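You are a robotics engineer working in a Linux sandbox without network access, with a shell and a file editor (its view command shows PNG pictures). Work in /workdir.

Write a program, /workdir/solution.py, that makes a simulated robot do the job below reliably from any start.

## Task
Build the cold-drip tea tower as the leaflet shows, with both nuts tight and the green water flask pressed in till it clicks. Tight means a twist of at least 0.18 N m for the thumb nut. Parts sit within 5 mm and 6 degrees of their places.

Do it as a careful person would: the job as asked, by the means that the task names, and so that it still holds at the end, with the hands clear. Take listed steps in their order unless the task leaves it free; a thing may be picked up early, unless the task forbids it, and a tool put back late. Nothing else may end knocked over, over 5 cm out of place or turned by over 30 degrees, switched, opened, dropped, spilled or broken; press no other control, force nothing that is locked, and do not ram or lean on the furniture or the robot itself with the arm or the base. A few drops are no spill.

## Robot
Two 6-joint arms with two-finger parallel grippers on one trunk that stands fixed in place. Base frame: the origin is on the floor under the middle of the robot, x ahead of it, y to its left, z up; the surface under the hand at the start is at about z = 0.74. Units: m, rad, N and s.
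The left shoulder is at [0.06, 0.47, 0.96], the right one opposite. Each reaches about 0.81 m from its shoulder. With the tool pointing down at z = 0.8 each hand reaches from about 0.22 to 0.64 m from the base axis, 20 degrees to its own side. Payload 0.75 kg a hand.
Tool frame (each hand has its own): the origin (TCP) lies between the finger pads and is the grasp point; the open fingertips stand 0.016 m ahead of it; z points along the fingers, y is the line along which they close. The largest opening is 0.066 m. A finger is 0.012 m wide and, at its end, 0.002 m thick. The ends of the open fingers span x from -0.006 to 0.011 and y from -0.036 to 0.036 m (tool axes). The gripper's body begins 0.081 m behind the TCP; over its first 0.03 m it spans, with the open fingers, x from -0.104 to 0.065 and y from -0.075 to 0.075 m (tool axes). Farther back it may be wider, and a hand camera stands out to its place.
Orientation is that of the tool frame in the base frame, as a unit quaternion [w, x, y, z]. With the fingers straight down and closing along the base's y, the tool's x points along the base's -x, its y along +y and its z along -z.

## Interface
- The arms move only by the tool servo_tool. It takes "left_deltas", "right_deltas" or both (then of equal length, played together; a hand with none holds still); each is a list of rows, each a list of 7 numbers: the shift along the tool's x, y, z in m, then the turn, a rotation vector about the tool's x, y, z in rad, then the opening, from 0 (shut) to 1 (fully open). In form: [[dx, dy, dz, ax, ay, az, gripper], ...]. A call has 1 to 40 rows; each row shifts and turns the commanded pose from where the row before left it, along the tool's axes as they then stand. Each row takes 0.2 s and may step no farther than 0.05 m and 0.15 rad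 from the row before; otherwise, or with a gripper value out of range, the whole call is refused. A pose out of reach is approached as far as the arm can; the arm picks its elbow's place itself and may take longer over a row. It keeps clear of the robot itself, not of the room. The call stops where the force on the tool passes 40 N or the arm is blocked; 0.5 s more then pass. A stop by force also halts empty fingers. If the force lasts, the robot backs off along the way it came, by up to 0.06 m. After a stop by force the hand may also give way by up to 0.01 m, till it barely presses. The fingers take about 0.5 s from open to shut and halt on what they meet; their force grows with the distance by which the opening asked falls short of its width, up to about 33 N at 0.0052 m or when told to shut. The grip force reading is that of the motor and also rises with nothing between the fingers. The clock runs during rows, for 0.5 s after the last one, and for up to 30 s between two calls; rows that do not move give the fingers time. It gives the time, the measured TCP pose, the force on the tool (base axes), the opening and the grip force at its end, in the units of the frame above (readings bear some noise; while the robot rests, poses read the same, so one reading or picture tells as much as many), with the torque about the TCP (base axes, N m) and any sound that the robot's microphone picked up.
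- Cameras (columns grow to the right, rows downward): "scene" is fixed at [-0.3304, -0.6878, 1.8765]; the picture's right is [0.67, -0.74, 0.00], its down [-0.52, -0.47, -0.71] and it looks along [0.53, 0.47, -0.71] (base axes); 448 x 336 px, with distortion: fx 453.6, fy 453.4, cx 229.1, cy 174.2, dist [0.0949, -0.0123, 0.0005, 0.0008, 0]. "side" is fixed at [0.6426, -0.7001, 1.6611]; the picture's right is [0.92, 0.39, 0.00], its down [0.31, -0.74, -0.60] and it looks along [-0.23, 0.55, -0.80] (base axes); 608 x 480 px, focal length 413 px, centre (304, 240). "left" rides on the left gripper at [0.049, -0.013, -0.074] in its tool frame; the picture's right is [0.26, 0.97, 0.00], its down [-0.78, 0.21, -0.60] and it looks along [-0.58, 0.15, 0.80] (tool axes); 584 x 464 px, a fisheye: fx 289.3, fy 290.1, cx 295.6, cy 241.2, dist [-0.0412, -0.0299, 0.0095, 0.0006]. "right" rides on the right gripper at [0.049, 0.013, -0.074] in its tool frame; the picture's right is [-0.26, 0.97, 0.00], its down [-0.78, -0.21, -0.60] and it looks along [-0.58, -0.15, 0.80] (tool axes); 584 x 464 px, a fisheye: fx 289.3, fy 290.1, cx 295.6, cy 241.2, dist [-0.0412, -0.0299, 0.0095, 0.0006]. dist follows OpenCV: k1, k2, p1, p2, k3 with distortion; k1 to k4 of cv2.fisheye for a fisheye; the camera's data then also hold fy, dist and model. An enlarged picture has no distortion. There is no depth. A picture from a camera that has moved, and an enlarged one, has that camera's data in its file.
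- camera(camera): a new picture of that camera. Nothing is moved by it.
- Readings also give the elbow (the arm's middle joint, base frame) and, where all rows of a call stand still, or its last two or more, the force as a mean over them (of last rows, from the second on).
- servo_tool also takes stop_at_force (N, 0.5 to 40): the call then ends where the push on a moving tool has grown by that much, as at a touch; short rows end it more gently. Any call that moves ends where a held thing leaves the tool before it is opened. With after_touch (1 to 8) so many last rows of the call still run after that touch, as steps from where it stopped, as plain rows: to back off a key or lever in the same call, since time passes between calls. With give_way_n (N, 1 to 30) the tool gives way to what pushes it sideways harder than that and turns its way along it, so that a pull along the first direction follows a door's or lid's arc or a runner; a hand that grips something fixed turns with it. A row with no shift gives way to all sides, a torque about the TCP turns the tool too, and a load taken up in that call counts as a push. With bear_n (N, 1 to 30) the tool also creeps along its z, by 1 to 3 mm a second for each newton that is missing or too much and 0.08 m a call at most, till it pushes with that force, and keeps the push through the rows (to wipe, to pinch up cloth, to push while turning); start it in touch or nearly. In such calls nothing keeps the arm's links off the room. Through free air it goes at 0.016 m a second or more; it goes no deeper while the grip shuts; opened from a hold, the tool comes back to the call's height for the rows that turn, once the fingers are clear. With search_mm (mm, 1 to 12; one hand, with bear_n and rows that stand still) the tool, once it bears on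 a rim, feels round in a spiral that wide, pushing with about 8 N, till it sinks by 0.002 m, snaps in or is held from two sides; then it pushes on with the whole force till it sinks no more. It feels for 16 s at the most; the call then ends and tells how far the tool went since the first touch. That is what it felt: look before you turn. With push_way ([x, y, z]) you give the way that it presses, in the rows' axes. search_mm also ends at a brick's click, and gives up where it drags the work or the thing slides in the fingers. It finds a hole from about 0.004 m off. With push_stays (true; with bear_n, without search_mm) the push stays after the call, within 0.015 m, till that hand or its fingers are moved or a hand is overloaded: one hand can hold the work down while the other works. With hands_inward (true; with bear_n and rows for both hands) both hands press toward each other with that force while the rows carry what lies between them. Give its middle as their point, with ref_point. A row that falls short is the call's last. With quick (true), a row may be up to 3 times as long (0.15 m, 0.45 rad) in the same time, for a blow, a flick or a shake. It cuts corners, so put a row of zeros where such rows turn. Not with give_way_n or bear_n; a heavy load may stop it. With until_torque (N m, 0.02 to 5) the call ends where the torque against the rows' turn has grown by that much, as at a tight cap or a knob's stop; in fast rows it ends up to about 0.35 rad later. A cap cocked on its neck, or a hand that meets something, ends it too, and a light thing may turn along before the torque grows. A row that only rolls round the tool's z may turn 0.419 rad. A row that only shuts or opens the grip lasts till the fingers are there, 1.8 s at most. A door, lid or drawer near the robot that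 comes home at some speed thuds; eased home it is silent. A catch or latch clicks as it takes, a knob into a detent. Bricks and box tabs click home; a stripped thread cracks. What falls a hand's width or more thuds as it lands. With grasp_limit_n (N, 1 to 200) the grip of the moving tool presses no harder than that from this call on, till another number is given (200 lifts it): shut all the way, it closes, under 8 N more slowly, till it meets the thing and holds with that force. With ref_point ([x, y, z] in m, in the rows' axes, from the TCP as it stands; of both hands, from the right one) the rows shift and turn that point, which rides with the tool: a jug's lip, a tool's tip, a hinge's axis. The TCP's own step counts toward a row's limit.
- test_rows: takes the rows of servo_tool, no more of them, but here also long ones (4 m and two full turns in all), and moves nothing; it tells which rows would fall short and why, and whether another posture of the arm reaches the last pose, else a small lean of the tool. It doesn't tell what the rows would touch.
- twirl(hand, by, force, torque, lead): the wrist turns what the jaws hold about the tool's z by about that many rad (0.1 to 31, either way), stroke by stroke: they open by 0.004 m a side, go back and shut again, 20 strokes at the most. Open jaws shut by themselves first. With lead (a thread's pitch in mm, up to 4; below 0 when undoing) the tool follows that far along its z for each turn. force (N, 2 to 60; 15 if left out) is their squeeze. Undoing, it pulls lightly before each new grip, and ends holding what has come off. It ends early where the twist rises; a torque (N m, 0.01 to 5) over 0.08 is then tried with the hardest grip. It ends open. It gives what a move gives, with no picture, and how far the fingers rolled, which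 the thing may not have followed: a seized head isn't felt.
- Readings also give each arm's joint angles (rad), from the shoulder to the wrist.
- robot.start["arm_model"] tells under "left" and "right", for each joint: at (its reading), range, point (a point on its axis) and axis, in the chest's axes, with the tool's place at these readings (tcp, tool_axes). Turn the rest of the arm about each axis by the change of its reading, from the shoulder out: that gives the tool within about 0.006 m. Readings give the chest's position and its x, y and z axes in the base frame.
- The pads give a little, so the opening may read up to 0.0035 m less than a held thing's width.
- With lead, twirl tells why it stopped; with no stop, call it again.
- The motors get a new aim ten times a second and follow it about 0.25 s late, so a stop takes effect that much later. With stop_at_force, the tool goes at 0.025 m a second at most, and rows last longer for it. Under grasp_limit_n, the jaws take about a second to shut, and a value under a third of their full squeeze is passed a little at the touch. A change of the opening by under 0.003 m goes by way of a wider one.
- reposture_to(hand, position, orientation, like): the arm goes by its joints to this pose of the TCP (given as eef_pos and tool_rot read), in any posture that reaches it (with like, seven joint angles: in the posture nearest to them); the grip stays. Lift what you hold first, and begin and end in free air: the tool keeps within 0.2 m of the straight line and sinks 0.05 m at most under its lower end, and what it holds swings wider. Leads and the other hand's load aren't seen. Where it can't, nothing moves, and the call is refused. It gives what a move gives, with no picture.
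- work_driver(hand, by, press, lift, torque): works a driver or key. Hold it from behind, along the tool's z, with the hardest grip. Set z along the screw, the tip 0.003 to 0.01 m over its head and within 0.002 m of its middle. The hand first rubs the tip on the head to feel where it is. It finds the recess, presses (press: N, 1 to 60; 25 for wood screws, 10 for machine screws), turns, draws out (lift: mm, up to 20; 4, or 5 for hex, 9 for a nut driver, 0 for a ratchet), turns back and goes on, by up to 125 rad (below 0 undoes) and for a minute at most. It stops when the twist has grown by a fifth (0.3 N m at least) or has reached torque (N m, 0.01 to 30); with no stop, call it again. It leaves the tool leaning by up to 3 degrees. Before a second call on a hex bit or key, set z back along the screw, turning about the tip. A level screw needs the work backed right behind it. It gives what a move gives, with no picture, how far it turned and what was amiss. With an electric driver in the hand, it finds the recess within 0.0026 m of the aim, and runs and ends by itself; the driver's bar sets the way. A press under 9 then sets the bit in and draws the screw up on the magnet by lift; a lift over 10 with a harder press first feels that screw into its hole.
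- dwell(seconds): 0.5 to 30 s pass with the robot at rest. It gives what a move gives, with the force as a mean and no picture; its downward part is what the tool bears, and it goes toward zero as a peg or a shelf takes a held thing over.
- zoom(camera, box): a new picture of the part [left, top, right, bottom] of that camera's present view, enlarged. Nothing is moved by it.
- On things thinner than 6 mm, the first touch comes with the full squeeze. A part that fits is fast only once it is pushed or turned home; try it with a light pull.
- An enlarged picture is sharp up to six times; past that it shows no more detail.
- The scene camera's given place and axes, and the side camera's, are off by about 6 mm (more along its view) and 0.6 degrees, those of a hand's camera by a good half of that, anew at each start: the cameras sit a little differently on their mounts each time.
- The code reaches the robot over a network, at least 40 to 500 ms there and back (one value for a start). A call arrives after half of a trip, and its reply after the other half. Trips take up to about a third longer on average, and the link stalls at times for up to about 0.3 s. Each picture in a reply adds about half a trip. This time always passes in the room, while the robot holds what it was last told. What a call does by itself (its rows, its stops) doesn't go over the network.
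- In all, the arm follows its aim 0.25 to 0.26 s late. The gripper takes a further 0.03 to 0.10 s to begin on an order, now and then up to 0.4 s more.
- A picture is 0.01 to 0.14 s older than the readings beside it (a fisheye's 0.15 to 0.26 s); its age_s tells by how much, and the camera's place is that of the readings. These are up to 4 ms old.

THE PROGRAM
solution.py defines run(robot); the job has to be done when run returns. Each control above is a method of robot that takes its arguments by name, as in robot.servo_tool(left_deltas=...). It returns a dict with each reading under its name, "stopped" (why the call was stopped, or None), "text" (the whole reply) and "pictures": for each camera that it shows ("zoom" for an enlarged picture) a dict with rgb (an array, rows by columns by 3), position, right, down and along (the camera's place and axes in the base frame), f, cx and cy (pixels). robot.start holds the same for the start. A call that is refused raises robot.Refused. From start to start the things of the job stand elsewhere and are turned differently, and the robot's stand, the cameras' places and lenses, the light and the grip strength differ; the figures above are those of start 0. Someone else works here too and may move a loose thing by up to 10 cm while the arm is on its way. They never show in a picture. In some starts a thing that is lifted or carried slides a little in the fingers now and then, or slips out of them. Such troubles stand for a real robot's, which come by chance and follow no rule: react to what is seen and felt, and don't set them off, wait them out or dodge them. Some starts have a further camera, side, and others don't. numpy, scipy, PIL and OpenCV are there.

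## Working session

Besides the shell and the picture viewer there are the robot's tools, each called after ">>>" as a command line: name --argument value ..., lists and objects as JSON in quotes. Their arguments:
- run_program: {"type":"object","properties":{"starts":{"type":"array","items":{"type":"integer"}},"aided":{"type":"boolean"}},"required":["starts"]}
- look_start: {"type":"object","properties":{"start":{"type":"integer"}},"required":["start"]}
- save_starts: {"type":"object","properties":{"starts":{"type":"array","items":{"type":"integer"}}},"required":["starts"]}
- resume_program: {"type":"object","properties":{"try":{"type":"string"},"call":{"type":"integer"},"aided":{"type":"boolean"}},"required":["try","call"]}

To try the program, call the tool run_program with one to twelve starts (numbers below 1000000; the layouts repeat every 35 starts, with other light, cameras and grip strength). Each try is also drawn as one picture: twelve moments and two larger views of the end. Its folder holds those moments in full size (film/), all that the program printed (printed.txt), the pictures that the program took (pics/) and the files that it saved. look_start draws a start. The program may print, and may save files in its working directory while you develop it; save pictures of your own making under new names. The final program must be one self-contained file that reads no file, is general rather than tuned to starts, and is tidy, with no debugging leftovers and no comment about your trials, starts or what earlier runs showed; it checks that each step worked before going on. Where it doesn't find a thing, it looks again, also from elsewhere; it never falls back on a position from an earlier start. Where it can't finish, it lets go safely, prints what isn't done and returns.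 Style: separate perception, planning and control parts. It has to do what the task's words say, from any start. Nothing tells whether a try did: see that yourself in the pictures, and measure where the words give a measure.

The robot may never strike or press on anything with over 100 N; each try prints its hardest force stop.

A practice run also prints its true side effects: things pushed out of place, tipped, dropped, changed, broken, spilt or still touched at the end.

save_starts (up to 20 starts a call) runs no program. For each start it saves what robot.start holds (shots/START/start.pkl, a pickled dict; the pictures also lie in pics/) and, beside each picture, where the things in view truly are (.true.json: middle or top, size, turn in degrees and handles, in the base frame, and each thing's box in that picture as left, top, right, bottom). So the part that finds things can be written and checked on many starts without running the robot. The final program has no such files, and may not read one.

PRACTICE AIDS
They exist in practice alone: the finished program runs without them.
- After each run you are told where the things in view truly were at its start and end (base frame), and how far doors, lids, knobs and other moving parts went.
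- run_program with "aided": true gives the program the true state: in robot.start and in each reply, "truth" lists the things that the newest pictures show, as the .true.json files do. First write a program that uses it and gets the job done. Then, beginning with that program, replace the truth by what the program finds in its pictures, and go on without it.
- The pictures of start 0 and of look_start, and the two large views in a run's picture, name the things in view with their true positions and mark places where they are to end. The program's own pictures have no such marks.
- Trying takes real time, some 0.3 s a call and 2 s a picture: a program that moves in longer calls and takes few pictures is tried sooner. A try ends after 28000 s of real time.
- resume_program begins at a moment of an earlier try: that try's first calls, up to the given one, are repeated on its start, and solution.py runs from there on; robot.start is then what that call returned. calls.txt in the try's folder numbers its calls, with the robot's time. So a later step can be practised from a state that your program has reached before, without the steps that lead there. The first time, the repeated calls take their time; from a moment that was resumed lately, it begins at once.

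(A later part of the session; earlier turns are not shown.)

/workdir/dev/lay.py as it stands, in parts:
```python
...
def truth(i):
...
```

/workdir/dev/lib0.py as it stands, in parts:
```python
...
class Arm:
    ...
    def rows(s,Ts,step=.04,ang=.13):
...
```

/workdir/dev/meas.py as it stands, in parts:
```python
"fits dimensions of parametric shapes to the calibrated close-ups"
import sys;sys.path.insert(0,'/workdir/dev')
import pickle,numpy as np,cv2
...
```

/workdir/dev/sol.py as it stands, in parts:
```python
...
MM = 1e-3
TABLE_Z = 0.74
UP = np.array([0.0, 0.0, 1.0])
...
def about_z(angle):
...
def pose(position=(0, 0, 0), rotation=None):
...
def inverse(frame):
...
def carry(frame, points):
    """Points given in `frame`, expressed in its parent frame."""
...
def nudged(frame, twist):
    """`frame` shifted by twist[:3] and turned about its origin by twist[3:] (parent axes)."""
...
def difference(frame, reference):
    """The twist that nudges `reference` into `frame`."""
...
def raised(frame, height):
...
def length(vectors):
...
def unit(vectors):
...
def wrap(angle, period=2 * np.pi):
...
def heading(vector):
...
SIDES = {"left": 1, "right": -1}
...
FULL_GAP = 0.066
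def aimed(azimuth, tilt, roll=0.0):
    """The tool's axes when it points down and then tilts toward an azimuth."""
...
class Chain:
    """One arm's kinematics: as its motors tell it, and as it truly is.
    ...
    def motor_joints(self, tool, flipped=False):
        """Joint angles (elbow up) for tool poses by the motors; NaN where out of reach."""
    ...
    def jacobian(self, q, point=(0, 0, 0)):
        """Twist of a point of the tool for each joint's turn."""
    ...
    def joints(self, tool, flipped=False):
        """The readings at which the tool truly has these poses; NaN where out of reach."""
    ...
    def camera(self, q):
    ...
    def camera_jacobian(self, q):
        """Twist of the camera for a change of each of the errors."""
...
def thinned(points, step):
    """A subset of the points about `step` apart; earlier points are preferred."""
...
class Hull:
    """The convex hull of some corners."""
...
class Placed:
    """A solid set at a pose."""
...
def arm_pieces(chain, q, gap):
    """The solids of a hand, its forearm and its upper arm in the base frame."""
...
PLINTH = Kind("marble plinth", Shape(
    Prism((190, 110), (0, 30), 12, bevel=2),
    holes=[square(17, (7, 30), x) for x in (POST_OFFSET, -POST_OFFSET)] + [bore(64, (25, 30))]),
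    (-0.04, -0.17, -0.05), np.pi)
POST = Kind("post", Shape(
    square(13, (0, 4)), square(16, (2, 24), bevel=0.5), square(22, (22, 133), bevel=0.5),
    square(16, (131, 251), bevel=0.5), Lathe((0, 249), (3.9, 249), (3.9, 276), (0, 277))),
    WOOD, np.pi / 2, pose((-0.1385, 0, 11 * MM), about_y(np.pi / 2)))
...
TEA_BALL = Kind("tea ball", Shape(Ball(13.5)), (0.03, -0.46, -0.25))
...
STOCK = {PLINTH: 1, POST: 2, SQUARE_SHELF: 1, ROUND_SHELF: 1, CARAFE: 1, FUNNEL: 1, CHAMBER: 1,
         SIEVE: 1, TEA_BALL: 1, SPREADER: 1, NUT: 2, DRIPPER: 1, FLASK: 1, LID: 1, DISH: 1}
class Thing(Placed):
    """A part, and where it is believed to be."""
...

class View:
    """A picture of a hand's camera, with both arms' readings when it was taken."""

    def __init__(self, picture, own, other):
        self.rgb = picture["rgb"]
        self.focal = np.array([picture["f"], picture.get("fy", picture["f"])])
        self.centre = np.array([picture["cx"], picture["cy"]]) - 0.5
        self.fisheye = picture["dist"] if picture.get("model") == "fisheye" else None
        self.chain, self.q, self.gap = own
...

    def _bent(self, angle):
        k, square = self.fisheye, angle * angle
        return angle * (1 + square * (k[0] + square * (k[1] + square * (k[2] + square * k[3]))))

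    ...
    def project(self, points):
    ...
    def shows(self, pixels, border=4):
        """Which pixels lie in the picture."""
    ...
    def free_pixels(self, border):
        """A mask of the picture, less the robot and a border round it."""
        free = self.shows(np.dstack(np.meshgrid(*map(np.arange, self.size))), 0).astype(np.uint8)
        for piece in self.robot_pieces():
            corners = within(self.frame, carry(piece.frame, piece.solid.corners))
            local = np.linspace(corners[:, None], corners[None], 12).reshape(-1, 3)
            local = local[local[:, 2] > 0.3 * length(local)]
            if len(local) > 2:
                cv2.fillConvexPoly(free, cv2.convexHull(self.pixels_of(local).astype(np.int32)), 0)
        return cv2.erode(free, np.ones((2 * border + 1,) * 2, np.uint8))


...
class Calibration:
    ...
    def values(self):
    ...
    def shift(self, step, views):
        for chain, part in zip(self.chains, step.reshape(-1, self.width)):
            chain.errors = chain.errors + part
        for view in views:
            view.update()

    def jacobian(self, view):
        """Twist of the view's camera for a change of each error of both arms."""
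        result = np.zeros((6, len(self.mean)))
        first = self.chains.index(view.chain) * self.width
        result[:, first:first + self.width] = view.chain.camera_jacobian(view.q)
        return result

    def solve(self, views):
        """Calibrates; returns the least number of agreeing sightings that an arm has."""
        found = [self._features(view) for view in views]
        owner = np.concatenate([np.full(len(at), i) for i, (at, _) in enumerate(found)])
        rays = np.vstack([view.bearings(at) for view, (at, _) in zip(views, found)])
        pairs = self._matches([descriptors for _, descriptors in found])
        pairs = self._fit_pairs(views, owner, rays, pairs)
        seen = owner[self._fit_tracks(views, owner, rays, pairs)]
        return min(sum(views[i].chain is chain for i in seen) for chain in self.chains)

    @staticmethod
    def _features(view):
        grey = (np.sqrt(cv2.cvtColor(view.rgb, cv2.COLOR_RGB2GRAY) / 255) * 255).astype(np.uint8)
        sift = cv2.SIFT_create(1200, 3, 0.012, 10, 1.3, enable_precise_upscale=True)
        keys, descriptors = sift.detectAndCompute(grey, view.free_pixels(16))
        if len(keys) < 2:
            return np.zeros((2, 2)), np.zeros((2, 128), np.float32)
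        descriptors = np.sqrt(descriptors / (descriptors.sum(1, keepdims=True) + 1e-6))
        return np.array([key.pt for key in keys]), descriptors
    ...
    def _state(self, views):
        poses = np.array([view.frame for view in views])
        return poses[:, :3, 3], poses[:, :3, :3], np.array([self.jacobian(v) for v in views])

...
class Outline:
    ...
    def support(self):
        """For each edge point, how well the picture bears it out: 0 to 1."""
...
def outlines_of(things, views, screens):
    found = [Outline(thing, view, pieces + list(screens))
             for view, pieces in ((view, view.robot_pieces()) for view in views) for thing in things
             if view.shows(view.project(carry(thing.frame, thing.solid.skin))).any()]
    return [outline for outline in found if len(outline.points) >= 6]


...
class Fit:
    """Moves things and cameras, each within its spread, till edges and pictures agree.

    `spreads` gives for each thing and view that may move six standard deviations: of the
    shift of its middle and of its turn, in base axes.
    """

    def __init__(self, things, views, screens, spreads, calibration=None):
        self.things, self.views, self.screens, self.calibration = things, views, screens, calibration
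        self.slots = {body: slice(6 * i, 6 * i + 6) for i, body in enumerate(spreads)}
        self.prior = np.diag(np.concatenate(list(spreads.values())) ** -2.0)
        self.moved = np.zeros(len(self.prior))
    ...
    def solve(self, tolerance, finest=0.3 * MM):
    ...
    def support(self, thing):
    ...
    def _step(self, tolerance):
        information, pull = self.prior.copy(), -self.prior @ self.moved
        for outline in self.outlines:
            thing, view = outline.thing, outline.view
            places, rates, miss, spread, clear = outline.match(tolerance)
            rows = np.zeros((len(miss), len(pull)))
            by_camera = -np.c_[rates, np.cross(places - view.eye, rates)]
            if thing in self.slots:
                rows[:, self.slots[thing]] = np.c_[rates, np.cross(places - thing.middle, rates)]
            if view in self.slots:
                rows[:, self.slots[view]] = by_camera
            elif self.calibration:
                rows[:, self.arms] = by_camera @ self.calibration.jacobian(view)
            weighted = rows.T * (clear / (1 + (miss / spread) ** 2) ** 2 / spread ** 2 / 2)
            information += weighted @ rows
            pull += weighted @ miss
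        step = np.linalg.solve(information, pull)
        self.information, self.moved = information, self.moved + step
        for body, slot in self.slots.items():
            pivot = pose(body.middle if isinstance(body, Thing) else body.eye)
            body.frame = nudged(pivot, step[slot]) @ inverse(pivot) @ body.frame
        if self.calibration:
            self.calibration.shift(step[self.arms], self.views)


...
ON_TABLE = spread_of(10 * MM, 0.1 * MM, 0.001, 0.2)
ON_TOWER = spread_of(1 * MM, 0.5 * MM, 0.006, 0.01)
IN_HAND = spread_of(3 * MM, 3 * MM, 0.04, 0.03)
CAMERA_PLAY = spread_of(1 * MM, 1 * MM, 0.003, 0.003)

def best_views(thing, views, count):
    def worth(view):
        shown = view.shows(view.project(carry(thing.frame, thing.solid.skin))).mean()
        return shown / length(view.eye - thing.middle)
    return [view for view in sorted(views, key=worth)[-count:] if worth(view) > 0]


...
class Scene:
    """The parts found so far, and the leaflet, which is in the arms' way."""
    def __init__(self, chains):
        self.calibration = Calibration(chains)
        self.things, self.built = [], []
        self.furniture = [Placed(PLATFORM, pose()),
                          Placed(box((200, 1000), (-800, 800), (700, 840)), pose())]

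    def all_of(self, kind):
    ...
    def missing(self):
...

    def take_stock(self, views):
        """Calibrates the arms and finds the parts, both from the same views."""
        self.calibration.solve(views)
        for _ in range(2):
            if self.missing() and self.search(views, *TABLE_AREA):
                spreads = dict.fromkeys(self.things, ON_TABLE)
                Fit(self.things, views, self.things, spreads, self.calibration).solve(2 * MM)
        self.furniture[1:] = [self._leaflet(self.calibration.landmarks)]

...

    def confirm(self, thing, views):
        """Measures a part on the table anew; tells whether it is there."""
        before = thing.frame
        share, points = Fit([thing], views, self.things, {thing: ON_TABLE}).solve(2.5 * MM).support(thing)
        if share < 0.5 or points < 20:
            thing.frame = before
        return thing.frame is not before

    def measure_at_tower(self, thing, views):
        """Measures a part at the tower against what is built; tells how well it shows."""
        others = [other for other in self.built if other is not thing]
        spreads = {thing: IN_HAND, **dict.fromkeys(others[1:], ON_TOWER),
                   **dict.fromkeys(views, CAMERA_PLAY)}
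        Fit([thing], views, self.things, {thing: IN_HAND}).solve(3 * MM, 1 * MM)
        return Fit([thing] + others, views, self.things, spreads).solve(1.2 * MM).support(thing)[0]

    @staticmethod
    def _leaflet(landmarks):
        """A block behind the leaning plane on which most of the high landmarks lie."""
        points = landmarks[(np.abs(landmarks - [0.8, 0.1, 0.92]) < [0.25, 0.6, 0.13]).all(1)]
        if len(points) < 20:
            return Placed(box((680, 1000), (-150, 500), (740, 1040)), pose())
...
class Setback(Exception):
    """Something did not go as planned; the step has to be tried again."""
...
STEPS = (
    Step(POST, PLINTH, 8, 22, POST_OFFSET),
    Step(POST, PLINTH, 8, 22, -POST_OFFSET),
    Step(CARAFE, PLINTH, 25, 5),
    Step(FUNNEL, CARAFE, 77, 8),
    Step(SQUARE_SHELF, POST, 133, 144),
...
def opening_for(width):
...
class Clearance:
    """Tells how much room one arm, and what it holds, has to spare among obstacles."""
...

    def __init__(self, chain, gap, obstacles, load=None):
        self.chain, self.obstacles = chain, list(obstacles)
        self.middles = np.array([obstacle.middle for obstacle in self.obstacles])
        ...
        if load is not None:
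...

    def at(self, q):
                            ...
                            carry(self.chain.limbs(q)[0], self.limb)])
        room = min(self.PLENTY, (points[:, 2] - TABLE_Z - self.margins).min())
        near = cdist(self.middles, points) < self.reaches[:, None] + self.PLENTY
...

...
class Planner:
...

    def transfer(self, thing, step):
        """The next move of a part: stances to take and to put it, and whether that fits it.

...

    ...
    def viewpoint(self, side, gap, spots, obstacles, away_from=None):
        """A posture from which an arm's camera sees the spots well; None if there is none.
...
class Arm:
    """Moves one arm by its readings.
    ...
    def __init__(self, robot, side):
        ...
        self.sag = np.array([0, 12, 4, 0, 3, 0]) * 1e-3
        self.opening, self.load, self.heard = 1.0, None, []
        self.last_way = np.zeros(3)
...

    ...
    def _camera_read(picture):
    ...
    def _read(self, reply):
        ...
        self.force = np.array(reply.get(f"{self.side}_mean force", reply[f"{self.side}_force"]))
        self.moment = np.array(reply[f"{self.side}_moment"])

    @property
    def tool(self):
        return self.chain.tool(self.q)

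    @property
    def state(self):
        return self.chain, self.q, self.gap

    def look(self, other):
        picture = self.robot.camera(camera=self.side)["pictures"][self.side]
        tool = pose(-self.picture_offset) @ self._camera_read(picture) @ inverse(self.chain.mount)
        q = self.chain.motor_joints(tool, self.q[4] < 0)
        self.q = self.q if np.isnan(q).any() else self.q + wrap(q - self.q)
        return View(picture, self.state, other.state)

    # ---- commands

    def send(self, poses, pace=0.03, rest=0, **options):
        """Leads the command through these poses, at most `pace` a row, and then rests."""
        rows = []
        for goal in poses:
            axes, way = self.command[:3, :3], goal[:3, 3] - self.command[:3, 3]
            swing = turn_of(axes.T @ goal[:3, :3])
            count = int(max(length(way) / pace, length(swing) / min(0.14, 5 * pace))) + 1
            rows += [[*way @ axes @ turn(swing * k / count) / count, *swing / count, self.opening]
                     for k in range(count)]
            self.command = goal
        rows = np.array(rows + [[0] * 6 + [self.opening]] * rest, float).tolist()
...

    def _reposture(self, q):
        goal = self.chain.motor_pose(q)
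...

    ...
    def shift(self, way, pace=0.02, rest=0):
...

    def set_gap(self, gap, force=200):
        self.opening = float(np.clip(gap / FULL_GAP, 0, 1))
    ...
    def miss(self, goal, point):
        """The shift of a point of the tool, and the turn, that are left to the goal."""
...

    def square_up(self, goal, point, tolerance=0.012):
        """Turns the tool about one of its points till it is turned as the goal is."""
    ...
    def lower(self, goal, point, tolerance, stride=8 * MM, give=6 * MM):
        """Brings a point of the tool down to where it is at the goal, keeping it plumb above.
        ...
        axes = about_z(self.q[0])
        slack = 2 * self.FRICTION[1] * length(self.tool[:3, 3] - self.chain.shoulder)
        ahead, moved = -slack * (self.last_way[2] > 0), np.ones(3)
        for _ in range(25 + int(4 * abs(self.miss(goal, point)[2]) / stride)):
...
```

View /tmp/a.png

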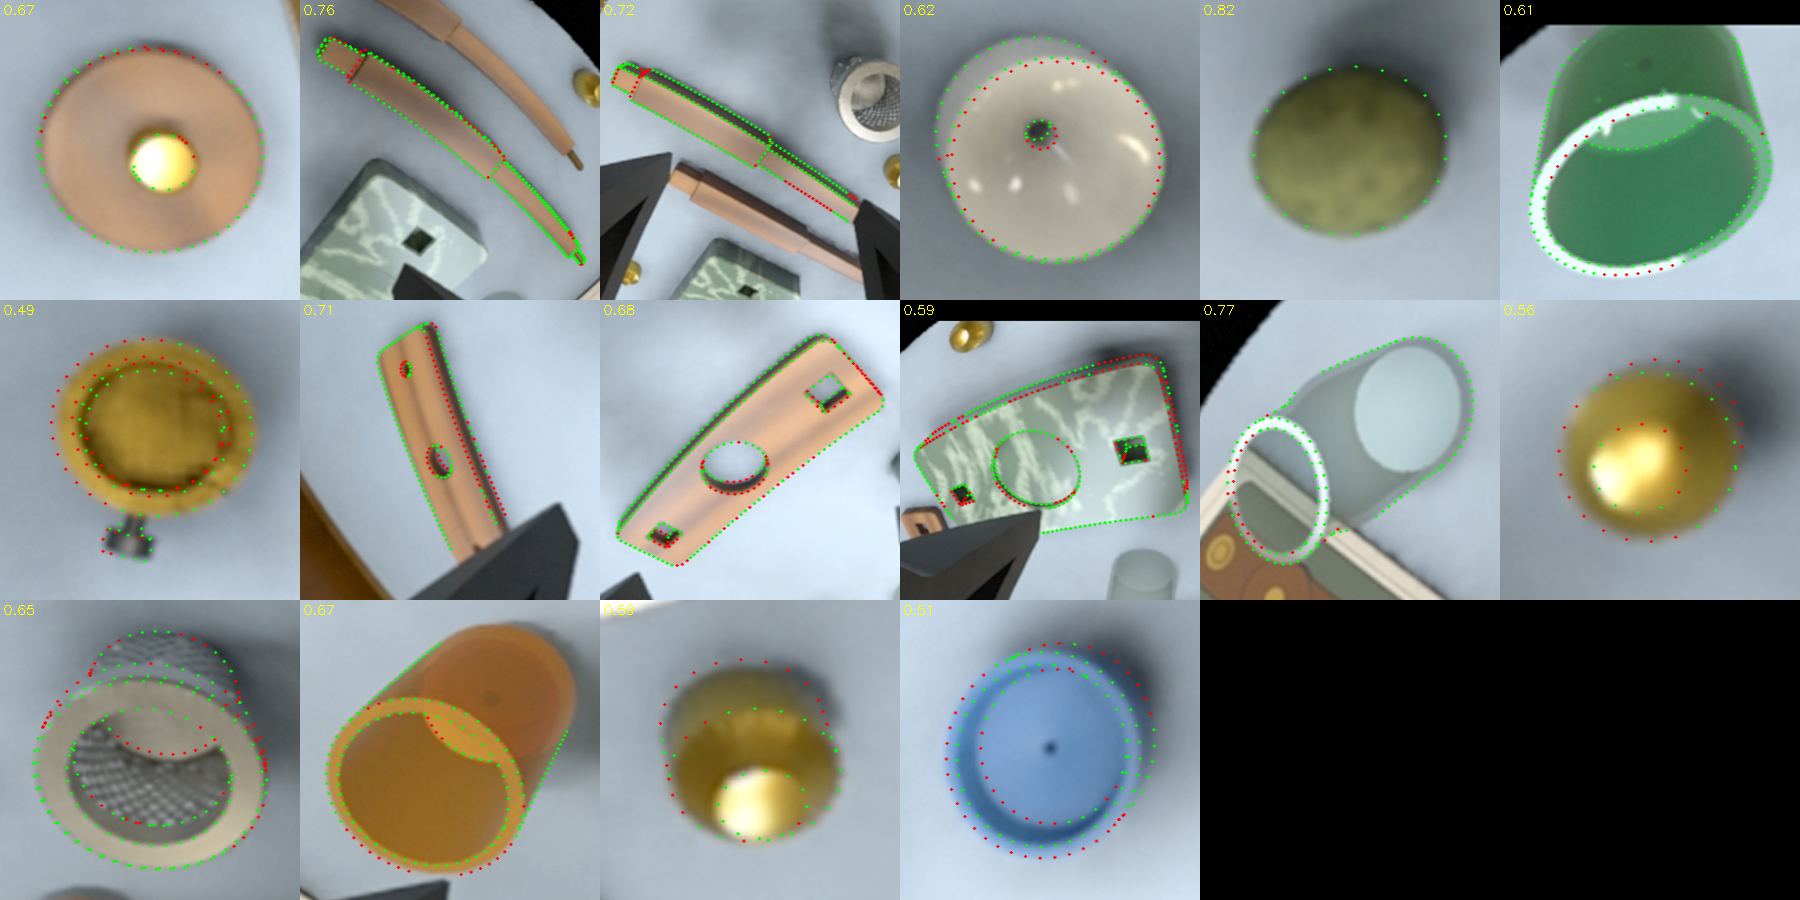

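```bash
cd /workdir && python - <<'EOF'
import re
def sub(path, old, new, count=1):
    s=open(path).read(); assert old in s, (path, old); open(path,'w').write(s.replace(old,new,count))
open('dev/ed.py','w').write('''def sub(path, old, new, count=1):
    import glob
    path=glob.glob(f'/workdir/src/{path}*')[0] if path.isdigit() else path
    s=open(path).read(); assert s.count(old)>=1, (path, old); assert count!=1 or s.count(old)==1, ('many',path,old)
    open(path,'w').write(s.replace(old,new))
def between(path, start, end, new):
    "replaces from start up to (not including) end; end None = end of file"
    import glob
    path=glob.glob(f'/workdir/src/{path}*')[0] if path.isdigit() else path
    s=open(path).read(); assert s.count(start)==1,(start,s.count(start)); i=s.index(start); j=len(s) if end is None else s.index(end,i+1)
    open(path,'w').write(s[:i]+new+s[j:])
''')
import sys; sys.path.insert(0,'dev')
from ed import *
between('30','class View:','    def _bent','''class Station:
    """Where a hand's camera stood for some pictures, from both arms' readings at the time."""

    def __init__(self, own, other):
        self.chain, self.q, self.gap = own
        self.other = other
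        self.update()

    def update(self):
        """Follows a change of the arm's calibration."""
        self.frame = self.chain.camera(self.q)

    @property
    def middle(self):
        return self.frame[:3, 3]

    def robot_pieces(self):
        """The solids of the robot that may be in the way."""
        return arm_pieces(self.chain, self.q, self.gap)[:4] + arm_pieces(*self.other)


class View:
    """A picture of a hand's camera, whole or enlarged."""

    def __init__(self, picture, station):
        self.rgb, self.station = picture["rgb"], station
        self.focal = np.array([picture["f"], picture.get("fy", picture["f"])])
        self.centre = np.array([picture["cx"], picture["cy"]]) - 0.5
        self.fisheye = picture["dist"] if picture.get("model") == "fisheye" else None
        self.size = np.array(self.rgb.shape[1::-1])
        self.tone = cv2.GaussianBlur(np.log(self.rgb + np.float32(25)), (0, 0), 0.7)

    @property
    def frame(self):
        return self.station.frame

    @property
    def eye(self):
        return self.station.middle

''')
sub('30','for piece in self.robot_pieces():','for piece in self.station.robot_pieces():')
sub('30','            view.update()','            view.station.update()')
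between('30','    def jacobian(self, view):','    def solve','''    def jacobian(self, station):
        """Twist of a camera for a change of each error of both arms."""
        result = np.zeros((6, len(self.mean)))
        first = self.chains.index(station.chain) * self.width
        result[:, first:first + self.width] = station.chain.camera_jacobian(station.q)
        return result

''')
sub('30','views[i].chain is chain','views[i].station.chain is chain')
sub('30','self.jacobian(v) for v in views','self.jacobian(v.station) for v in views')
sub('35','view.robot_pieces()','view.station.robot_pieces()')
sub('35','''            if view in self.slots:
                rows[:, self.slots[view]] = by_camera''','''            if view.station in self.slots:
                rows[:, self.slots[view.station]] = by_camera''')
sub('35','self.calibration.jacobian(view)','self.calibration.jacobian(view.station)')
sub('35','pose(body.middle if isinstance(body, Thing) else body.eye)','pose(body.middle)')
sub('35','for each thing and view that may move','for each thing and station that may move')
between('40','    def confirm','    @staticmethod','''    def confirm(self, thing, views):
        """Measures a part on the table anew; tells whether it is there."""
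        before = thing.frame
        Fit([thing], views, self.things, {thing: ON_TABLE}).solve(2.5 * MM, 1 * MM)
        share, points = Fit([thing], views, self.things,
                            {thing: ON_TABLE, **play_of(views)}).solve(1 * MM).support(thing)
        for view in views:
            view.station.update()
        if share < 0.45 or points < 20:
            thing.frame = before
        return thing.frame is not before

    def measure_at_tower(self, thing, views):
        """Measures a part at the tower against what is built; tells how well it shows."""
        others = [other for other in self.built if other is not thing]
        spreads = {**dict.fromkeys(others[1:], ON_TOWER), **play_of(views)}
        Fit([thing], views, self.things, {thing: IN_HAND}).solve(3 * MM, 1 * MM)
        fit = Fit([thing] + others, views, self.things, {thing: IN_HAND, **spreads})
        return fit.solve(1.5 * MM).support(thing)[0]

''')
sub('40','''def best_views''','''def play_of(views):
    return {view.station: CAMERA_PLAY for view in views}


def best_views''')
sub('60','self.opening, self.load, self.heard = 1.0, None, []','self.opening, self.held, self.grip, self.heard = 1.0, None, None, ""')
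sub('60','''        self.moment = np.array(reply[f"{self.side}_moment"])
''','''        self.moment = np.array(reply[f"{self.side}_moment"])
        self.heard += "".join(line for line in reply["text"].splitlines() if "sound" in line.lower())
        if self.held:
            self.held.frame = self.tool @ self.grip

    def hold(self, thing):
        """From now on the thing, as it stands, moves with the tool."""
        self.held, self.grip = thing, inverse(self.tool) @ thing.frame

    @property
    def load(self):
        return Placed(self.held.solid, self.grip) if self.held else None
''')
between('60','    def look(self, other):','    # ---- commands','''    def look(self, other):
        picture = self.robot.camera(camera=self.side)["pictures"][self.side]
        tool = pose(-self.picture_offset) @ self._camera_read(picture) @ inverse(self.chain.mount)
        q = self.chain.motor_joints(tool, self.q[4] < 0)
        self.q = self.q if np.isnan(q).any() else self.q + wrap(q - self.q)
        return View(picture, Station(self.state, other.state))

    def look_closely(self, other, spots):
        """A whole picture and, if it shows the spots, an enlarged one of them."""
        view = self.look(other)
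        pixels = view.project(spots)
        pixels = pixels[view.shows(pixels, 30)]
        if not len(pixels):
            return [view]
        area = np.r_[pixels.min(0) - 20, pixels.max(0) + 20].astype(int).tolist()
        picture = self.robot.zoom(camera=self.side, box=area)["pictures"]["zoom"]
        return [view, View(picture, view.station)]

''')
EOF
cat > src/65_hands.py <<'EOF'


# ======================================================================================
# Control: both arms among the parts
# ======================================================================================

PARKED = np.array([0, -0.3, 1.6, 0, 1.5, 0])
PAD = np.array([3, 0, 9]) * MM


def upright(frame):
    """`frame`, turned about its origin the shortest way till its z points up."""
    swing = np.cross(frame[:3, 2], UP)
    return nudged(frame, np.r_[0, 0, 0, unit(swing) * np.arctan2(length(swing), frame[2, 2])])


class Hands:
    """Takes parts, carries them and sets them down, with the arms clear of each other."""

    def __init__(self, robot):
        self.arms = {side: Arm(robot, side) for side in SIDES}
        chains = {side: arm.chain for side, arm in self.arms.items()}
        self.scene = Scene(chains.values())
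        self.planner = Planner(self.scene, chains)

    def other(self, arm):
        return next(other for other in self.arms.values() if other is not arm)

    def body(self, arm):
        return arm_pieces(*arm.state)

    def move(self, arm, goal, rest=0):
        obstacles = self.planner.obstacles(arm.held) + self.body(self.other(arm))
        arm.travel(Clearance(arm.chain, arm.gap, obstacles, arm.load).path(arm.q, goal), rest=rest)

    def park(self, arm):
        if np.abs(arm.q - PARKED).max() > 0.1:
            self.move(arm, PARKED)

    def make_room(self, arm, postures):
        """Parks the other arm if it is near to where this one is going."""
        clearance = Clearance(arm.chain, FULL_GAP, self.body(self.other(arm)), arm.load, floor=0)
        if any(clearance.at(q) < clearance.PLENTY for q in postures):
            self.park(self.other(arm))

    def column(self, stance):
        """The postures in which an arm comes down to a stance."""
        tools = np.array([raised(stance.tool, height) for height in np.linspace(stance.rise, 0, 3)])
        return self.arms[stance.side].chain.joints(tools, stance.flipped)

    def hover(self, stance):
        """Brings an arm above a stance."""
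        arm, column = self.arms[stance.side], self.column(stance)
        self.make_room(arm, column)
        self.move(arm, column[0], rest=2)
        return arm

    def take(self, thing, stance):
        arm, width = self.arms[stance.side], stance.grasp.width
        arm.opening = opening_for(width) / FULL_GAP
        self.hover(stance)
        expected, hold = thing.frame, inverse(thing.frame) @ stance.tool
        if not self.scene.confirm(thing, [arm.look(self.other(arm))]):
            raise Setback(f"the {thing.kind.name} is no longer where it was")
        if not thing.kind.period:
            thing.frame = pose(thing.frame[:3, 3], expected[:3, :3])
        goal = thing.frame @ hold
        arm.square_up(goal, PAD, 0.02)
        if arm.lower(goal, PAD, 1.5 * MM, 15 * MM) > 3 * MM:
            raise Setback(f"the fingers don't get round the {thing.kind.name}")
        arm.set_gap(0, 10 if thing.kind is TEA_BALL else 200)
        if not -5 * MM < arm.gap - width < 2 * MM:
            raise Setback(f"the fingers missed the {thing.kind.name}")
        aside = arm.tool[:3, 1] * (arm.tool[:3, 1] @ arm.miss(goal, PAD)[:3])
        thing.frame = pose(-aside) @ thing.frame
        arm.hold(thing)
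        arm.rise(stance.rise)

    def let_go(self, arm, stance):
        arm.shift(UP * 8 * MM)
        arm.held = None
        arm.set_gap(opening_for(stance.grasp.width))

    def set_down(self, thing, stance):
        arm = self.hover(stance)
        goal = stance.part @ inverse(arm.grip)
        arm.square_up(goal, PAD, 0.02)
        arm.lower(raised(goal, -5 * MM), PAD, 4 * MM, 12 * MM)
        self.let_go(arm, stance)
        thing.frame = stance.part
        arm.rise(stance.rise, rest=2)
        if not self.scene.confirm(thing, [arm.look(self.other(arm))]):
            raise Setback(f"the {thing.kind.name} isn't where it was set down")
EOF
cat > src/70_job.py <<'EOF'


# ======================================================================================
# Job: fitting one part
# ======================================================================================

class Fitting:
    """One arm holds a part over its seat and puts it in; the other one watches."""

    def __init__(self, hands, step, thing, stance):
        self.hands, self.step, self.thing, self.stance = hands, step, thing, stance
        self.arm = hands.arms[stance.side]
        self.watcher = hands.other(self.arm)

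    def entry(self):
        """Points round the place where the part meets its seat."""
        seat, skin = self.hands.planner.seat(self.step), self.thing.solid.skin
        foot = thinned(skin[skin[:, 2] < 12 * MM], 12 * MM)
        return np.vstack([carry(raised(seat, self.step.depth * MM + up), foot) for up in (3 * MM, 20 * MM)])

    def take_places(self):
        hands = self.hands
        hands.hover(self.stance)
        sweep = [piece for q in hands.column(self.stance)
                 for piece in arm_pieces(self.arm.chain, q, FULL_GAP)]
        posture = hands.planner.viewpoint(
            self.watcher.side, self.watcher.gap, self.entry(),
            hands.planner.obstacles(self.thing) + sweep, self.arm.chain.camera(self.arm.q)[:3, 3])
        if posture is not None:
            hands.move(self.watcher, posture, rest=2)

    def measure(self):
        self.arm.send([], rest=1)
        views = [self.arm.look(self.watcher)] + self.watcher.look_closely(self.arm, self.entry())
        share = self.hands.scene.measure_at_tower(self.thing, views)
        if self.arm.held:
            self.arm.hold(self.thing)
        return share

    def seat(self):
        """Where the part belongs, turned as little as may be from how it is turned now."""
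        seat, axes = self.hands.planner.seat(self.step), upright(self.thing.frame)[:3, :3]
        if self.thing.kind.period:
            axes = about_z(wrap(heading(seat[:3, 0]) - heading(axes[:, 0]), self.thing.kind.period)) @ axes
        return pose(seat[:3, 3], axes)

    def goal(self, height):
        return raised(self.seat(), height) @ inverse(self.arm.grip)

    @property
    def foot(self):
        return self.arm.grip[:3, 3]

    def run(self):
        arm, depth = self.arm, self.step.depth * MM
        self.take_places()
        for attempt in range(4):
            self.measure()
            arm.square_up(self.goal(0), self.foot)
            arm.lower(self.goal(depth + 5 * MM), self.foot, 1 * MM)
            self.measure()
            arm.lower(self.goal(max(depth - 4 * MM, 0)), self.foot, 0.4 * MM, 3 * MM)
            left = arm.lower(self.goal(-4 * MM), self.foot, 2 * MM, 6 * MM) - 4 * MM
            self.measure()
            if left < 2.5 * MM:
                break
            arm.rise(depth + 12 * MM - left)
        else:
            raise Setback(f"the {self.thing.kind.name} doesn't go in")
        self.hands.let_go(arm, self.stance)
        if self.thing.kind is POST:
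            arm.shift(-arm.tool[:3, 2] * 60 * MM)
        else:
            arm.rise(50 * MM)
        self.measure()


# ======================================================================================
# Job: the whole tower
# ======================================================================================

SURVEY = (
    (0.36, 0.40, 1.00, 0.2, -0.2, 0.6), (0.52, 0.35, 1.01, -0.3, -0.2, 0.5),
    (0.51, 0.50, 1.05, -0.7, 0, 0.8), (0.52, 0.49, 1.05, -1.3, -0.2, -0.1),
    (0.52, 0.22, 0.96, -1.5, -0.1, 0.6), (0.48, 0.15, 0.97, -1.5, 0.9, 0.2),
    (0.54, 0.04, 0.97, -0.2, 0.6, 0.6), (0.46, 0.03, 1.00, -0.4, 0.7, -0.9),
    (0.39, 0.13, 0.96, -1.6, -0.2, -0.8), (0.46, 0.18, 0.99, 0.7, -0.6, 0.9),
    (0.31, 0.21, 1.03, -0.4, 1.0, 0.5), (0.49, 0.47, 1.01, -0.6, 0.9, -0.7))


class Job:
    def __init__(self, robot):
        self.hands = Hands(robot)
        self.scene, self.planner = self.hands.scene, self.hands.planner

    def survey(self):
        """Pictures of the whole table from both hands."""
        views = []
        for side, arm in self.hands.arms.items():
            other, mirror = self.hands.other(arm), SIDES[side]
            self.hands.park(other)
            for x, y, z, azimuth, tilt, roll in SURVEY:
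                tool = pose((x, mirror * y, z), aimed(mirror * azimuth, tilt, mirror * roll))
                self.hands.move(arm, arm.chain.motor_joints(tool), rest=2)
                views.append(arm.look(other))
        return views

    def take_stock(self):
        self.scene.take_stock(self.survey())
        self.scene.built = self.scene.all_of(PLINTH)

    def do(self, step):
        thing = next(thing for thing in self.scene.all_of(step.kind) if thing not in self.scene.built)
        for _ in range(4):
            take, put, final = self.planner.transfer(thing, step)
            self.hands.take(thing, take)
            if final:
                Fitting(self.hands, step, thing, put).run()
                self.scene.built.append(thing)
                return
            self.hands.set_down(thing, put)

    def run(self):
        if not self.scene.built:
            self.take_stock()
        for step in STEPS[len(self.scene.built) - 1:]:
            self.do(step)


def run(robot):
    Job(robot).run()
EOF
cat > dev/hooks.py <<'EOF'
"development instruments: logs, overlays, checkpoints"
import os
os.environ['OMP_NUM_THREADS']=os.environ['OPENBLAS_NUM_THREADS']='1'
import sys, time, pickle, json, functools, traceback, shutil, numpy as np, cv2
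import sol as S, draw, util
from sol import *
cv2.setNumThreads(1)
np.set_printoptions(precision=1,suppress=True,linewidth=200)
class G: calls=0; t=0; depth=0; job=None; truth={}; n=0; t0=time.time(); f=None; opt={}
def log(*a):
    if G.f is None: G.f=open('log.txt','w')
    print(f'{G.calls:4d} {G.t:5.0f} '+' '*G.depth,*a,file=G.f,flush=True)
class Proxy:
    def __init__(s,r): s.r=r;s.start=r.start;s.Refused=r.Refused
    def __getattr__(s,n):
        def f(**k):
            G.calls+=1
            try: r=getattr(s.r,n)(**k)
            except s.r.Refused as e: log('REFUSED',n,e);raise
            G.t=r.get('time',G.t)
            extra=[l for l in r['text'].split('\n') if l and not l.startswith(('left_','right_','chest','time','truth'))]
            if n not in('camera','zoom') and (extra or r['stopped']): log('TEXT',n,r['stopped'],extra)
            if 'truth' in r: G.truth=r['truth']
            G.last=r
            return r
        return f
def wrapm(cls,name,before=None,after=None):
    if not hasattr(cls,name): return
    old=getattr(cls,name)
    @functools.wraps(old)
    def f(*a,**k):
        if before: before(*a,**k)
        G.depth+=1
        try: r=old(*a,**k)
        except Setback as e:
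            if not hasattr(e,'seen'): e.seen=1;log('SETBACK',name,e)
            raise
        finally: G.depth-=1
        if after: after(r,*a,**k)
        return r
    setattr(cls,name,f)
def state(job):
    sc=job.scene
    return dict(things=[(t.kind.name,t.frame) for t in sc.things],built=[sc.things.index(t) for t in sc.built],
        furniture=[(p.solid.corners,p.frame) for p in sc.furniture],cal=(sc.calibration.mean,sc.calibration.information),
        arms={h:dict({k:v for k,v in a.__dict__.items() if k not in('robot','chain','held')},chain=(a.chain.mount,a.chain.errors,a.chain.shoulder),held=sc.things.index(a.held) if a.held in sc.things else None) for h,a in job.hands.arms.items()},
        calls=G.calls,extra={k:v for k,v in job.__dict__.items() if isinstance(v,(int,float,str,set))})
def restore(st,robot=None):
    K={k.name:k for k in STOCK};things=[Thing(K[n],f) for n,f in st['things']]
    def init(a,robot,h):
        d=dict(st['arms'][h]);m,e,sh=d.pop('chain');a.__dict__.update(d);a.robot=robot;a.chain=Chain(h,sh,m);a.chain.errors=np.r_[e,np.zeros(len(a.chain.errors)-len(e))]
        a.held=None if d['held'] is None else things[d['held']]
    old=Arm.__init__;Arm.__init__=init
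    try: job=Job(robot)
    finally: Arm.__init__=old
    sc=job.scene;sc.things=things;sc.built=[things[i] for i in st['built']];sc.furniture=[Placed(Hull(c/MM),f) for c,f in st['furniture']]
    sc.calibration.mean,sc.calibration.information=st['cal'];job.__dict__.update(st['extra']);G.calls=st['calls']
    return job
def packviews(views):
    sts=list(dict.fromkeys(v.station for v in views))
    return dict(stations=[(s.chain.side,s.q,s.gap,s.other[1],s.other[2]) for s in sts],
      views=[(sts.index(v.station),cv2.imencode('.jpg',v.rgb,[1,97,cv2.IMWRITE_JPEG_SAMPLING_FACTOR,cv2.IMWRITE_JPEG_SAMPLING_FACTOR_444])[1],v.focal,v.centre+.5,v.fisheye) for v in views])
def unpackviews(d,job):
    C={h:a.chain for h,a in job.hands.arms.items()};O={'left':'right','right':'left'}
    sts=[Station((C[h],q,g),(C[O[h]],q2,g2)) for h,q,g,q2,g2 in d['stations']]
    return [View(dict(rgb=cv2.imdecode(j,1),f=f[0],fy=f[1],cx=c[0],cy=c[1],dist=k,model='fisheye' if k is not None else None),sts[i]) for i,j,f,c,k in d['views']]
def record(tag,views,**k):
    os.makedirs('m',exist_ok=True);G.n+=1
    pickle.dump(dict(state=state(G.job),views=packviews(views),truth=G.truth,**k),open(f'm/{G.calls:04d}_{tag}.pkl','wb'))
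def load(path):
    d=pickle.load(open(path,'rb'));job=restore(d['state']);return d,job,unpackviews(d['views'],job)
def checkpoint(tag):
    os.makedirs('ck',exist_ok=True);pickle.dump(state(G.job),open(f'ck/{G.calls}.pkl','wb'));log('CHECKPOINT',tag,f'real {time.time()-G.t0:.0f} cpu {time.process_time():.0f}')
def short(t): return t.kind.name.split()[-1] if 'shelf' not in t.kind.name else t.kind.name[:5]
def desc(s):
    T=s.tool;q=G.job.planner.chains[s.side].joints(T,s.flipped)
    return f"{s.side[0]} c{s.cost:.1f} t{np.degrees(np.arccos(-T[2,2]))*(1 if T[2,0]<=0 else -1):.0f} at {np.round(T[:3,3]*1e3).astype(int)} q{q}"
def true_of(t):
    T=G.truth['things'] if isinstance(G.truth,dict) and 'things' in G.truth else G.truth
    c=[x for x in T or [] if t.kind.name in x['name']]
    if not c: return ''
    x=min(c,key=lambda x:length(t.middle-x['centre']));return f"true {np.array(x['centre'])*1e3} yaw {x.get('yaw')} "+str({k:v for k,v in x.items() if k not in('name','centre','yaw','box','size','boxes')})
def install():
    wrapm(Job,'do',lambda j,st,*a:checkpoint(f'STEP {st.kind.name}'))
    wrapm(Scene,'take_stock',lambda s,v:record('stock',v),lambda r,s,v:log('missing',[k.name for k in s.missing()]))
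    wrapm(Planner,'transfer',None,lambda r,*a,**k:log('plan',desc(r[0]),'>',desc(r[1]),r[2]))
    def c0(s,t,v,*a,**k):
        G.before=t.frame
        if s.built: record('confirm_'+short(t),v,thing=(t.kind.name,t.frame))
    wrapm(Scene,'confirm',c0,lambda r,s,t,v,*a,**k:log('confirm',short(t),r,np.round(G.support,2).tolist(),difference(t.frame,G.before)*1e3,t.middle*1e3))
    wrapm(Fit,'support',None,lambda r,*a:setattr(G,'support',r))
    def m0(s,t,v,*a,**k): G.before=t.frame;record('tower_'+short(t),v,thing=s.things.index(t),args=a,kw=k)
    wrapm(Scene,'measure_at_tower',m0)
    wrapm(Fitting,'measure',None,lambda r,f,*a,**k:log('measure',short(f.thing),np.round(G.support,2).tolist(),'change',difference(f.thing.frame,G.before)*1e3,'off seat',difference(f.thing.frame,f.seat())*1e3,true_of(f.thing)))
    wrapm(Arm,'lower',None,lambda r,a,g,p,*x,**k:log('lower',a.side[0],'miss',a.miss(g,p)*1e3,'F',a.force))
    wrapm(Arm,'square_up',None,lambda r,a,g,p,*x,**k:log('square',a.side[0],'miss',a.miss(g,p)*1e3))
    wrapm(Arm,'set_gap',None,lambda r,a,*x,**k:log('gap',a.side[0],x,f'{a.gap*1e3:.1f}'))
    wrapm(Arm,'travel',None,lambda r,a,p,*x,**k:log('travel',a.side[0],len(p),'dq',(a.q-p[-1])*1e3))
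    wrapm(Arm,'_reposture',None,lambda r,a,q:log('reposture',a.side[0],'dq',(a.q-q)*1e3))
    def s0(a,*x,**k): G.p=a.tool
    wrapm(Arm,'shift',s0,lambda r,a,w,*x,**k:log('. shift',a.side[0],w@about_z(a.q[0])*1e3,'went',(a.tool-G.p)[:3,3]@about_z(a.q[0])*1e3,'F',a.force@about_z(a.q[0])))
def run(robot,resume=None,body=None):
    shutil.copy('/workdir/dev/sol.py','sol_used.py');install();robot=Proxy(robot)
    G.job=job=restore(pickle.load(open(resume,'rb')),robot) if resume else Job(robot)
    try: body(job) if body else job.run()
    except BaseException: log(traceback.format_exc());print(traceback.format_exc()[-600:])
    checkpoint('END')
EOF
cat > solution.py <<'EOF'
import sys; sys.path.insert(0,'/workdir/dev')
import hooks
def run(robot): hooks.run(robot)
EOF
python - <<'EOF'
import sys; sys.path.insert(0,'/workdir/dev')
from ed import *
sub('50','def __init__(self, chain, gap, obstacles, load=None):\n        self.chain, self.obstacles = chain, list(obstacles)','def __init__(self, chain, gap, obstacles, load=None, floor=TABLE_Z):\n        self.chain, self.obstacles, self.floor = chain, list(obstacles), floor')
sub('50','(points[:, 2] - TABLE_Z - self.margins)','(points[:, 2] - self.floor - self.margins)')
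sub('60','''    def set_gap(''','''    def rise(self, height, rest=0):
        """Lifts the tool straight up."""
        self.shift(UP * (height + self.slack * (self.last_way[2] < 0)), 0.012, rest)
        self.last_way[2] = 1

    @property
    def slack(self):
        """How far the command moves up or down before the tool turns to follow it."""
        return 2 * self.FRICTION[1] * length(self.tool[:3, 3] - self.chain.shoulder)

    def set_gap(''')
sub('60','''        slack = 2 * self.FRICTION[1] * length(self.tool[:3, 3] - self.chain.shoulder)
        ahead, moved = -slack *''','''        ahead, moved = -self.slack *''')
EOF
cat > /tmp/t.py <<'EOF'
from hooks import *
import types
r=types.SimpleNamespace(start=pickle.load(open('/workdir/shots/17/start.pkl','rb')))
print(r.start['text'][-600:])
j=Job(r)
np.set_printoptions(precision=2)
for x,y,z,a,t,ro in SURVEY: print(j.hands.arms['left'].chain.motor_joints(pose((x,y,z),aimed(a,t,ro))))
def travel(a,p,**k): print(a.side,len(p),end='; ');a.q=p[-1]
Arm.travel=travel;Arm.look=lambda *a:0
t=time.time();j.survey();print(time.time()-t)
EOF
./p /tmp/t.py; ./p dev/offline.py 17 12
```

```text
, -0.5, -0.5]
left_moment: [0.0, 0.01, 0.06]
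left_finger_gap: 0.0661
left_grasp_force: 0.0
left_joint angles: [0.939, 0.447, 0.0, 1.161, 0.0, 1.548, 0.937]
left_elbow: [0.1658, 0.3214, 1.2048]
right_eef_pos: [0.4145, -0.2683, 1.0185]
right_tool_rot: [-0.005, -0.001, 1.0, -0.004]
right_force: [0.2, 0.4, 0.2]
right_moment: [-0.01, 0.01, -0.02]
right_finger_gap: 0.0659
right_grasp_force: 0.1
right_joint angles: [0.518, 0.178, 0.0, 1.482, 0.0, 1.496, 0.515]
right_elbow: [0.1578, -0.4134, 1.2462]
chest position: [-0.0002, 0.0001, 0.96]
chest axes: [[1.0, 0.0, 0.0], [0.0, 1.0, 0.0], [0.0, 0.0, 1.0]]
[-0.18 -0.03  1.82 -0.07  1.54  0.23]
[-0.26  0.59  0.88  0.01  1.87  0.54]
[ 0.07  0.32  1.17 -0.    1.65  1.57]
[-0.04  0.4   1.05  0.19  1.74  1.19]
[-0.53  0.68  0.88  0.08  1.64  1.57]
[-0.38  0.38  1.61 -1.02  0.97  1.86]
[-0.83  0.76  0.81  0.39  1.1  -0.13]
[-0.95  0.45  1.29  0.47  0.83 -1.66]
[-0.86  0.53  1.14  0.13  1.61 -0.06]
[-0.42  0.67  0.91 -0.55  1.81 -0.28]
[-1.12 -0.38  2.38  1.17  0.64 -1.02]
[ 0.29 -0.06  2.07 -1.05  0.78  0.84]
right 1; left 1; left 1; left 1; left 1; left 1; left 1; left 1; left 1; left 1; left 1; left 1; left 1; left 1; right 1; right 1; right 1; right 1; right 1; right 1; right 1; right 1; right 1; right 1; right 1; right 1; 2.299574375152588
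17 26s post:[l 1.3 t-20>1.4 t70] post:[l 0.5 t0>0.6 t90F] cara:[l 0.4 t-60>0.6 t-60] funn:[l 0.9 t50>0.7 t50] shel:[r 1.2 t55F>0.4 t55] cham:[l 0.1 t-60>0.5 t-60] siev:[l 0.1 t-60>0.8 t-60] ball:[r 0.7 t40>1.1 t40] spre:[r 0.7 t50>0.6 t50] shel:[r 1.4 t50>0.6 t50] nut:[r 0.6 t-40>0.6 t-40] nut:[l 0.6 t-40>0.6 t-40] drip:[l 0.2 t10>0.3 t10][l 0.6 t60>0.6 t60] flas:FAIL lid:FAIL
12 4s post:[l 0.8 t-10>1.5 t80] post:[l 0.5 t0>0.6 t90F] cara:[l 0.3 t-60>0.9 t-60] funn:[l 0.8 t50>1.0 t50] shel:[r 1.3 t45F>0.4 t45] cham:[l 0.1 t-60>0.8 t-60] siev:[l 0.1 t-60>0.8 t-60] ball:[r 1.0 t40>1.0 t40] spre:[r 0.3 t-40>0.6 t-40] shel:[r 1.6 t40>0.3 t40] nut:[r 0.7 t20>0.2 t20] nut:[l 0.9 t40>0.2 t40] drip:[r 0.1 t-50>0.6 t-50] flas:[r 0.4 t40>0.2 t40] lid:[r 0.5 t50>0.2 t50]
```

>>> run_program --starts '[12]' --aided true

```text
start 12: the program ran to its end; ended at 117 s after 55 calls; force stops 0; side effects: none; picture: runs/010_start12/film.png
truly, at the start (base frame, m): tower post middle [0.441, 0.09, 0.751], turned -92.0 degrees; tower post middle [0.442, 0.152, 0.751], turned -92.0 degrees; square-holed shelf middle [0.441, -0.219, 0.746], turned -8.0 degrees; round-holed shelf middle [0.666, -0.319, 0.746], turned -2.0 degrees; glass carafe middle [0.575, 0.23, 0.782], turned 151.0 degrees; china funnel middle [0.524, 0.36, 0.75], turned -11.0 degrees; leaf chamber middle [0.314, 0.234, 0.777], turned -116.0 degrees; tall sieve middle [0.35, 0.368, 0.769], turned -74.0 degrees; rolled tea ball middle [0.608, -0.119, 0.754], turned 166.0 degrees; drip spreader middle [0.287, -0.245, 0.748], turned -104.0 degrees; brass dripper middle [0.383, -0.429, 0.76], turned 11.0 degrees; walnut lid middle [0.519, -0.446, 0.753], turned 31.0 degrees; thumb nut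 middle [0.38, 0.026, 0.753], turned 85.0 degrees; thumb nut middle [0.305, 0.019, 0.753], turned -164.0 degrees; green water flask middle [0.66, -0.428, 0.784], turned -151.0 degrees; tiny dish middle [0.31, -0.125, 0.746], turned -90.0 degrees
truly, at the end (base frame, m): tower post middle [0.441, 0.09, 0.751], turned -92.0 degrees; tower post middle [0.442, 0.152, 0.751], turned -92.0 degrees; square-holed shelf middle [0.441, -0.219, 0.746], turned -8.0 degrees; round-holed shelf middle [0.666, -0.319, 0.746], turned -2.0 degrees; glass carafe middle [0.575, 0.23, 0.782], turned 151.0 degrees; china funnel middle [0.524, 0.36, 0.75], turned -11.0 degrees; leaf chamber middle [0.314, 0.234, 0.777], turned -116.0 degrees; tall sieve middle [0.35, 0.368, 0.769], turned -74.0 degrees; rolled tea ball middle [0.608, -0.119, 0.754], turned 166.0 degrees; drip spreader middle [0.287, -0.245, 0.748], turned -104.0 degrees; brass dripper middle [0.383, -0.429, 0.76], turned 11.0 degrees; walnut lid middle [0.519, -0.446, 0.753], turned 31.0 degrees; thumb nut middle [0.38, 0.026, 0.753], turned 85.0 degrees; thumb nut middle [0.305, 0.019, 0.753], turned -164.0 degrees; green water flask middle [0.66, -0.428, 0.784], turned -151.0 degrees; marble plinth middle [0.48, -0.05, 0.755], turned -90.0 degrees
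last):
  File "/workdir/dev/hooks.py", line 105, in run
    try: body(job) if body else job.run()
                                ~~~~~~~^^
  File "/workdir/dev/sol.py", line 1965, in run
    self.do(step)
    ~~~~~~~^^^^^^
  File "/workdir/dev/hooks.py", line 34, in f
    try: r=old(*a,**k)
           ~~~^^^^^^^^
  File "/workdir/dev/sol.py", line 1954, in do
    self.hands.take(thing, take)
    ~~~~~~~~~~~~~~~^^^^^^^^^^^^^
  File "/workdir/dev/sol.py", line 1815, in take
    raise Setback(f"the fingers don't get round the {thing.kind.name}")
sol.Setback: the fingers don't get round the post
```

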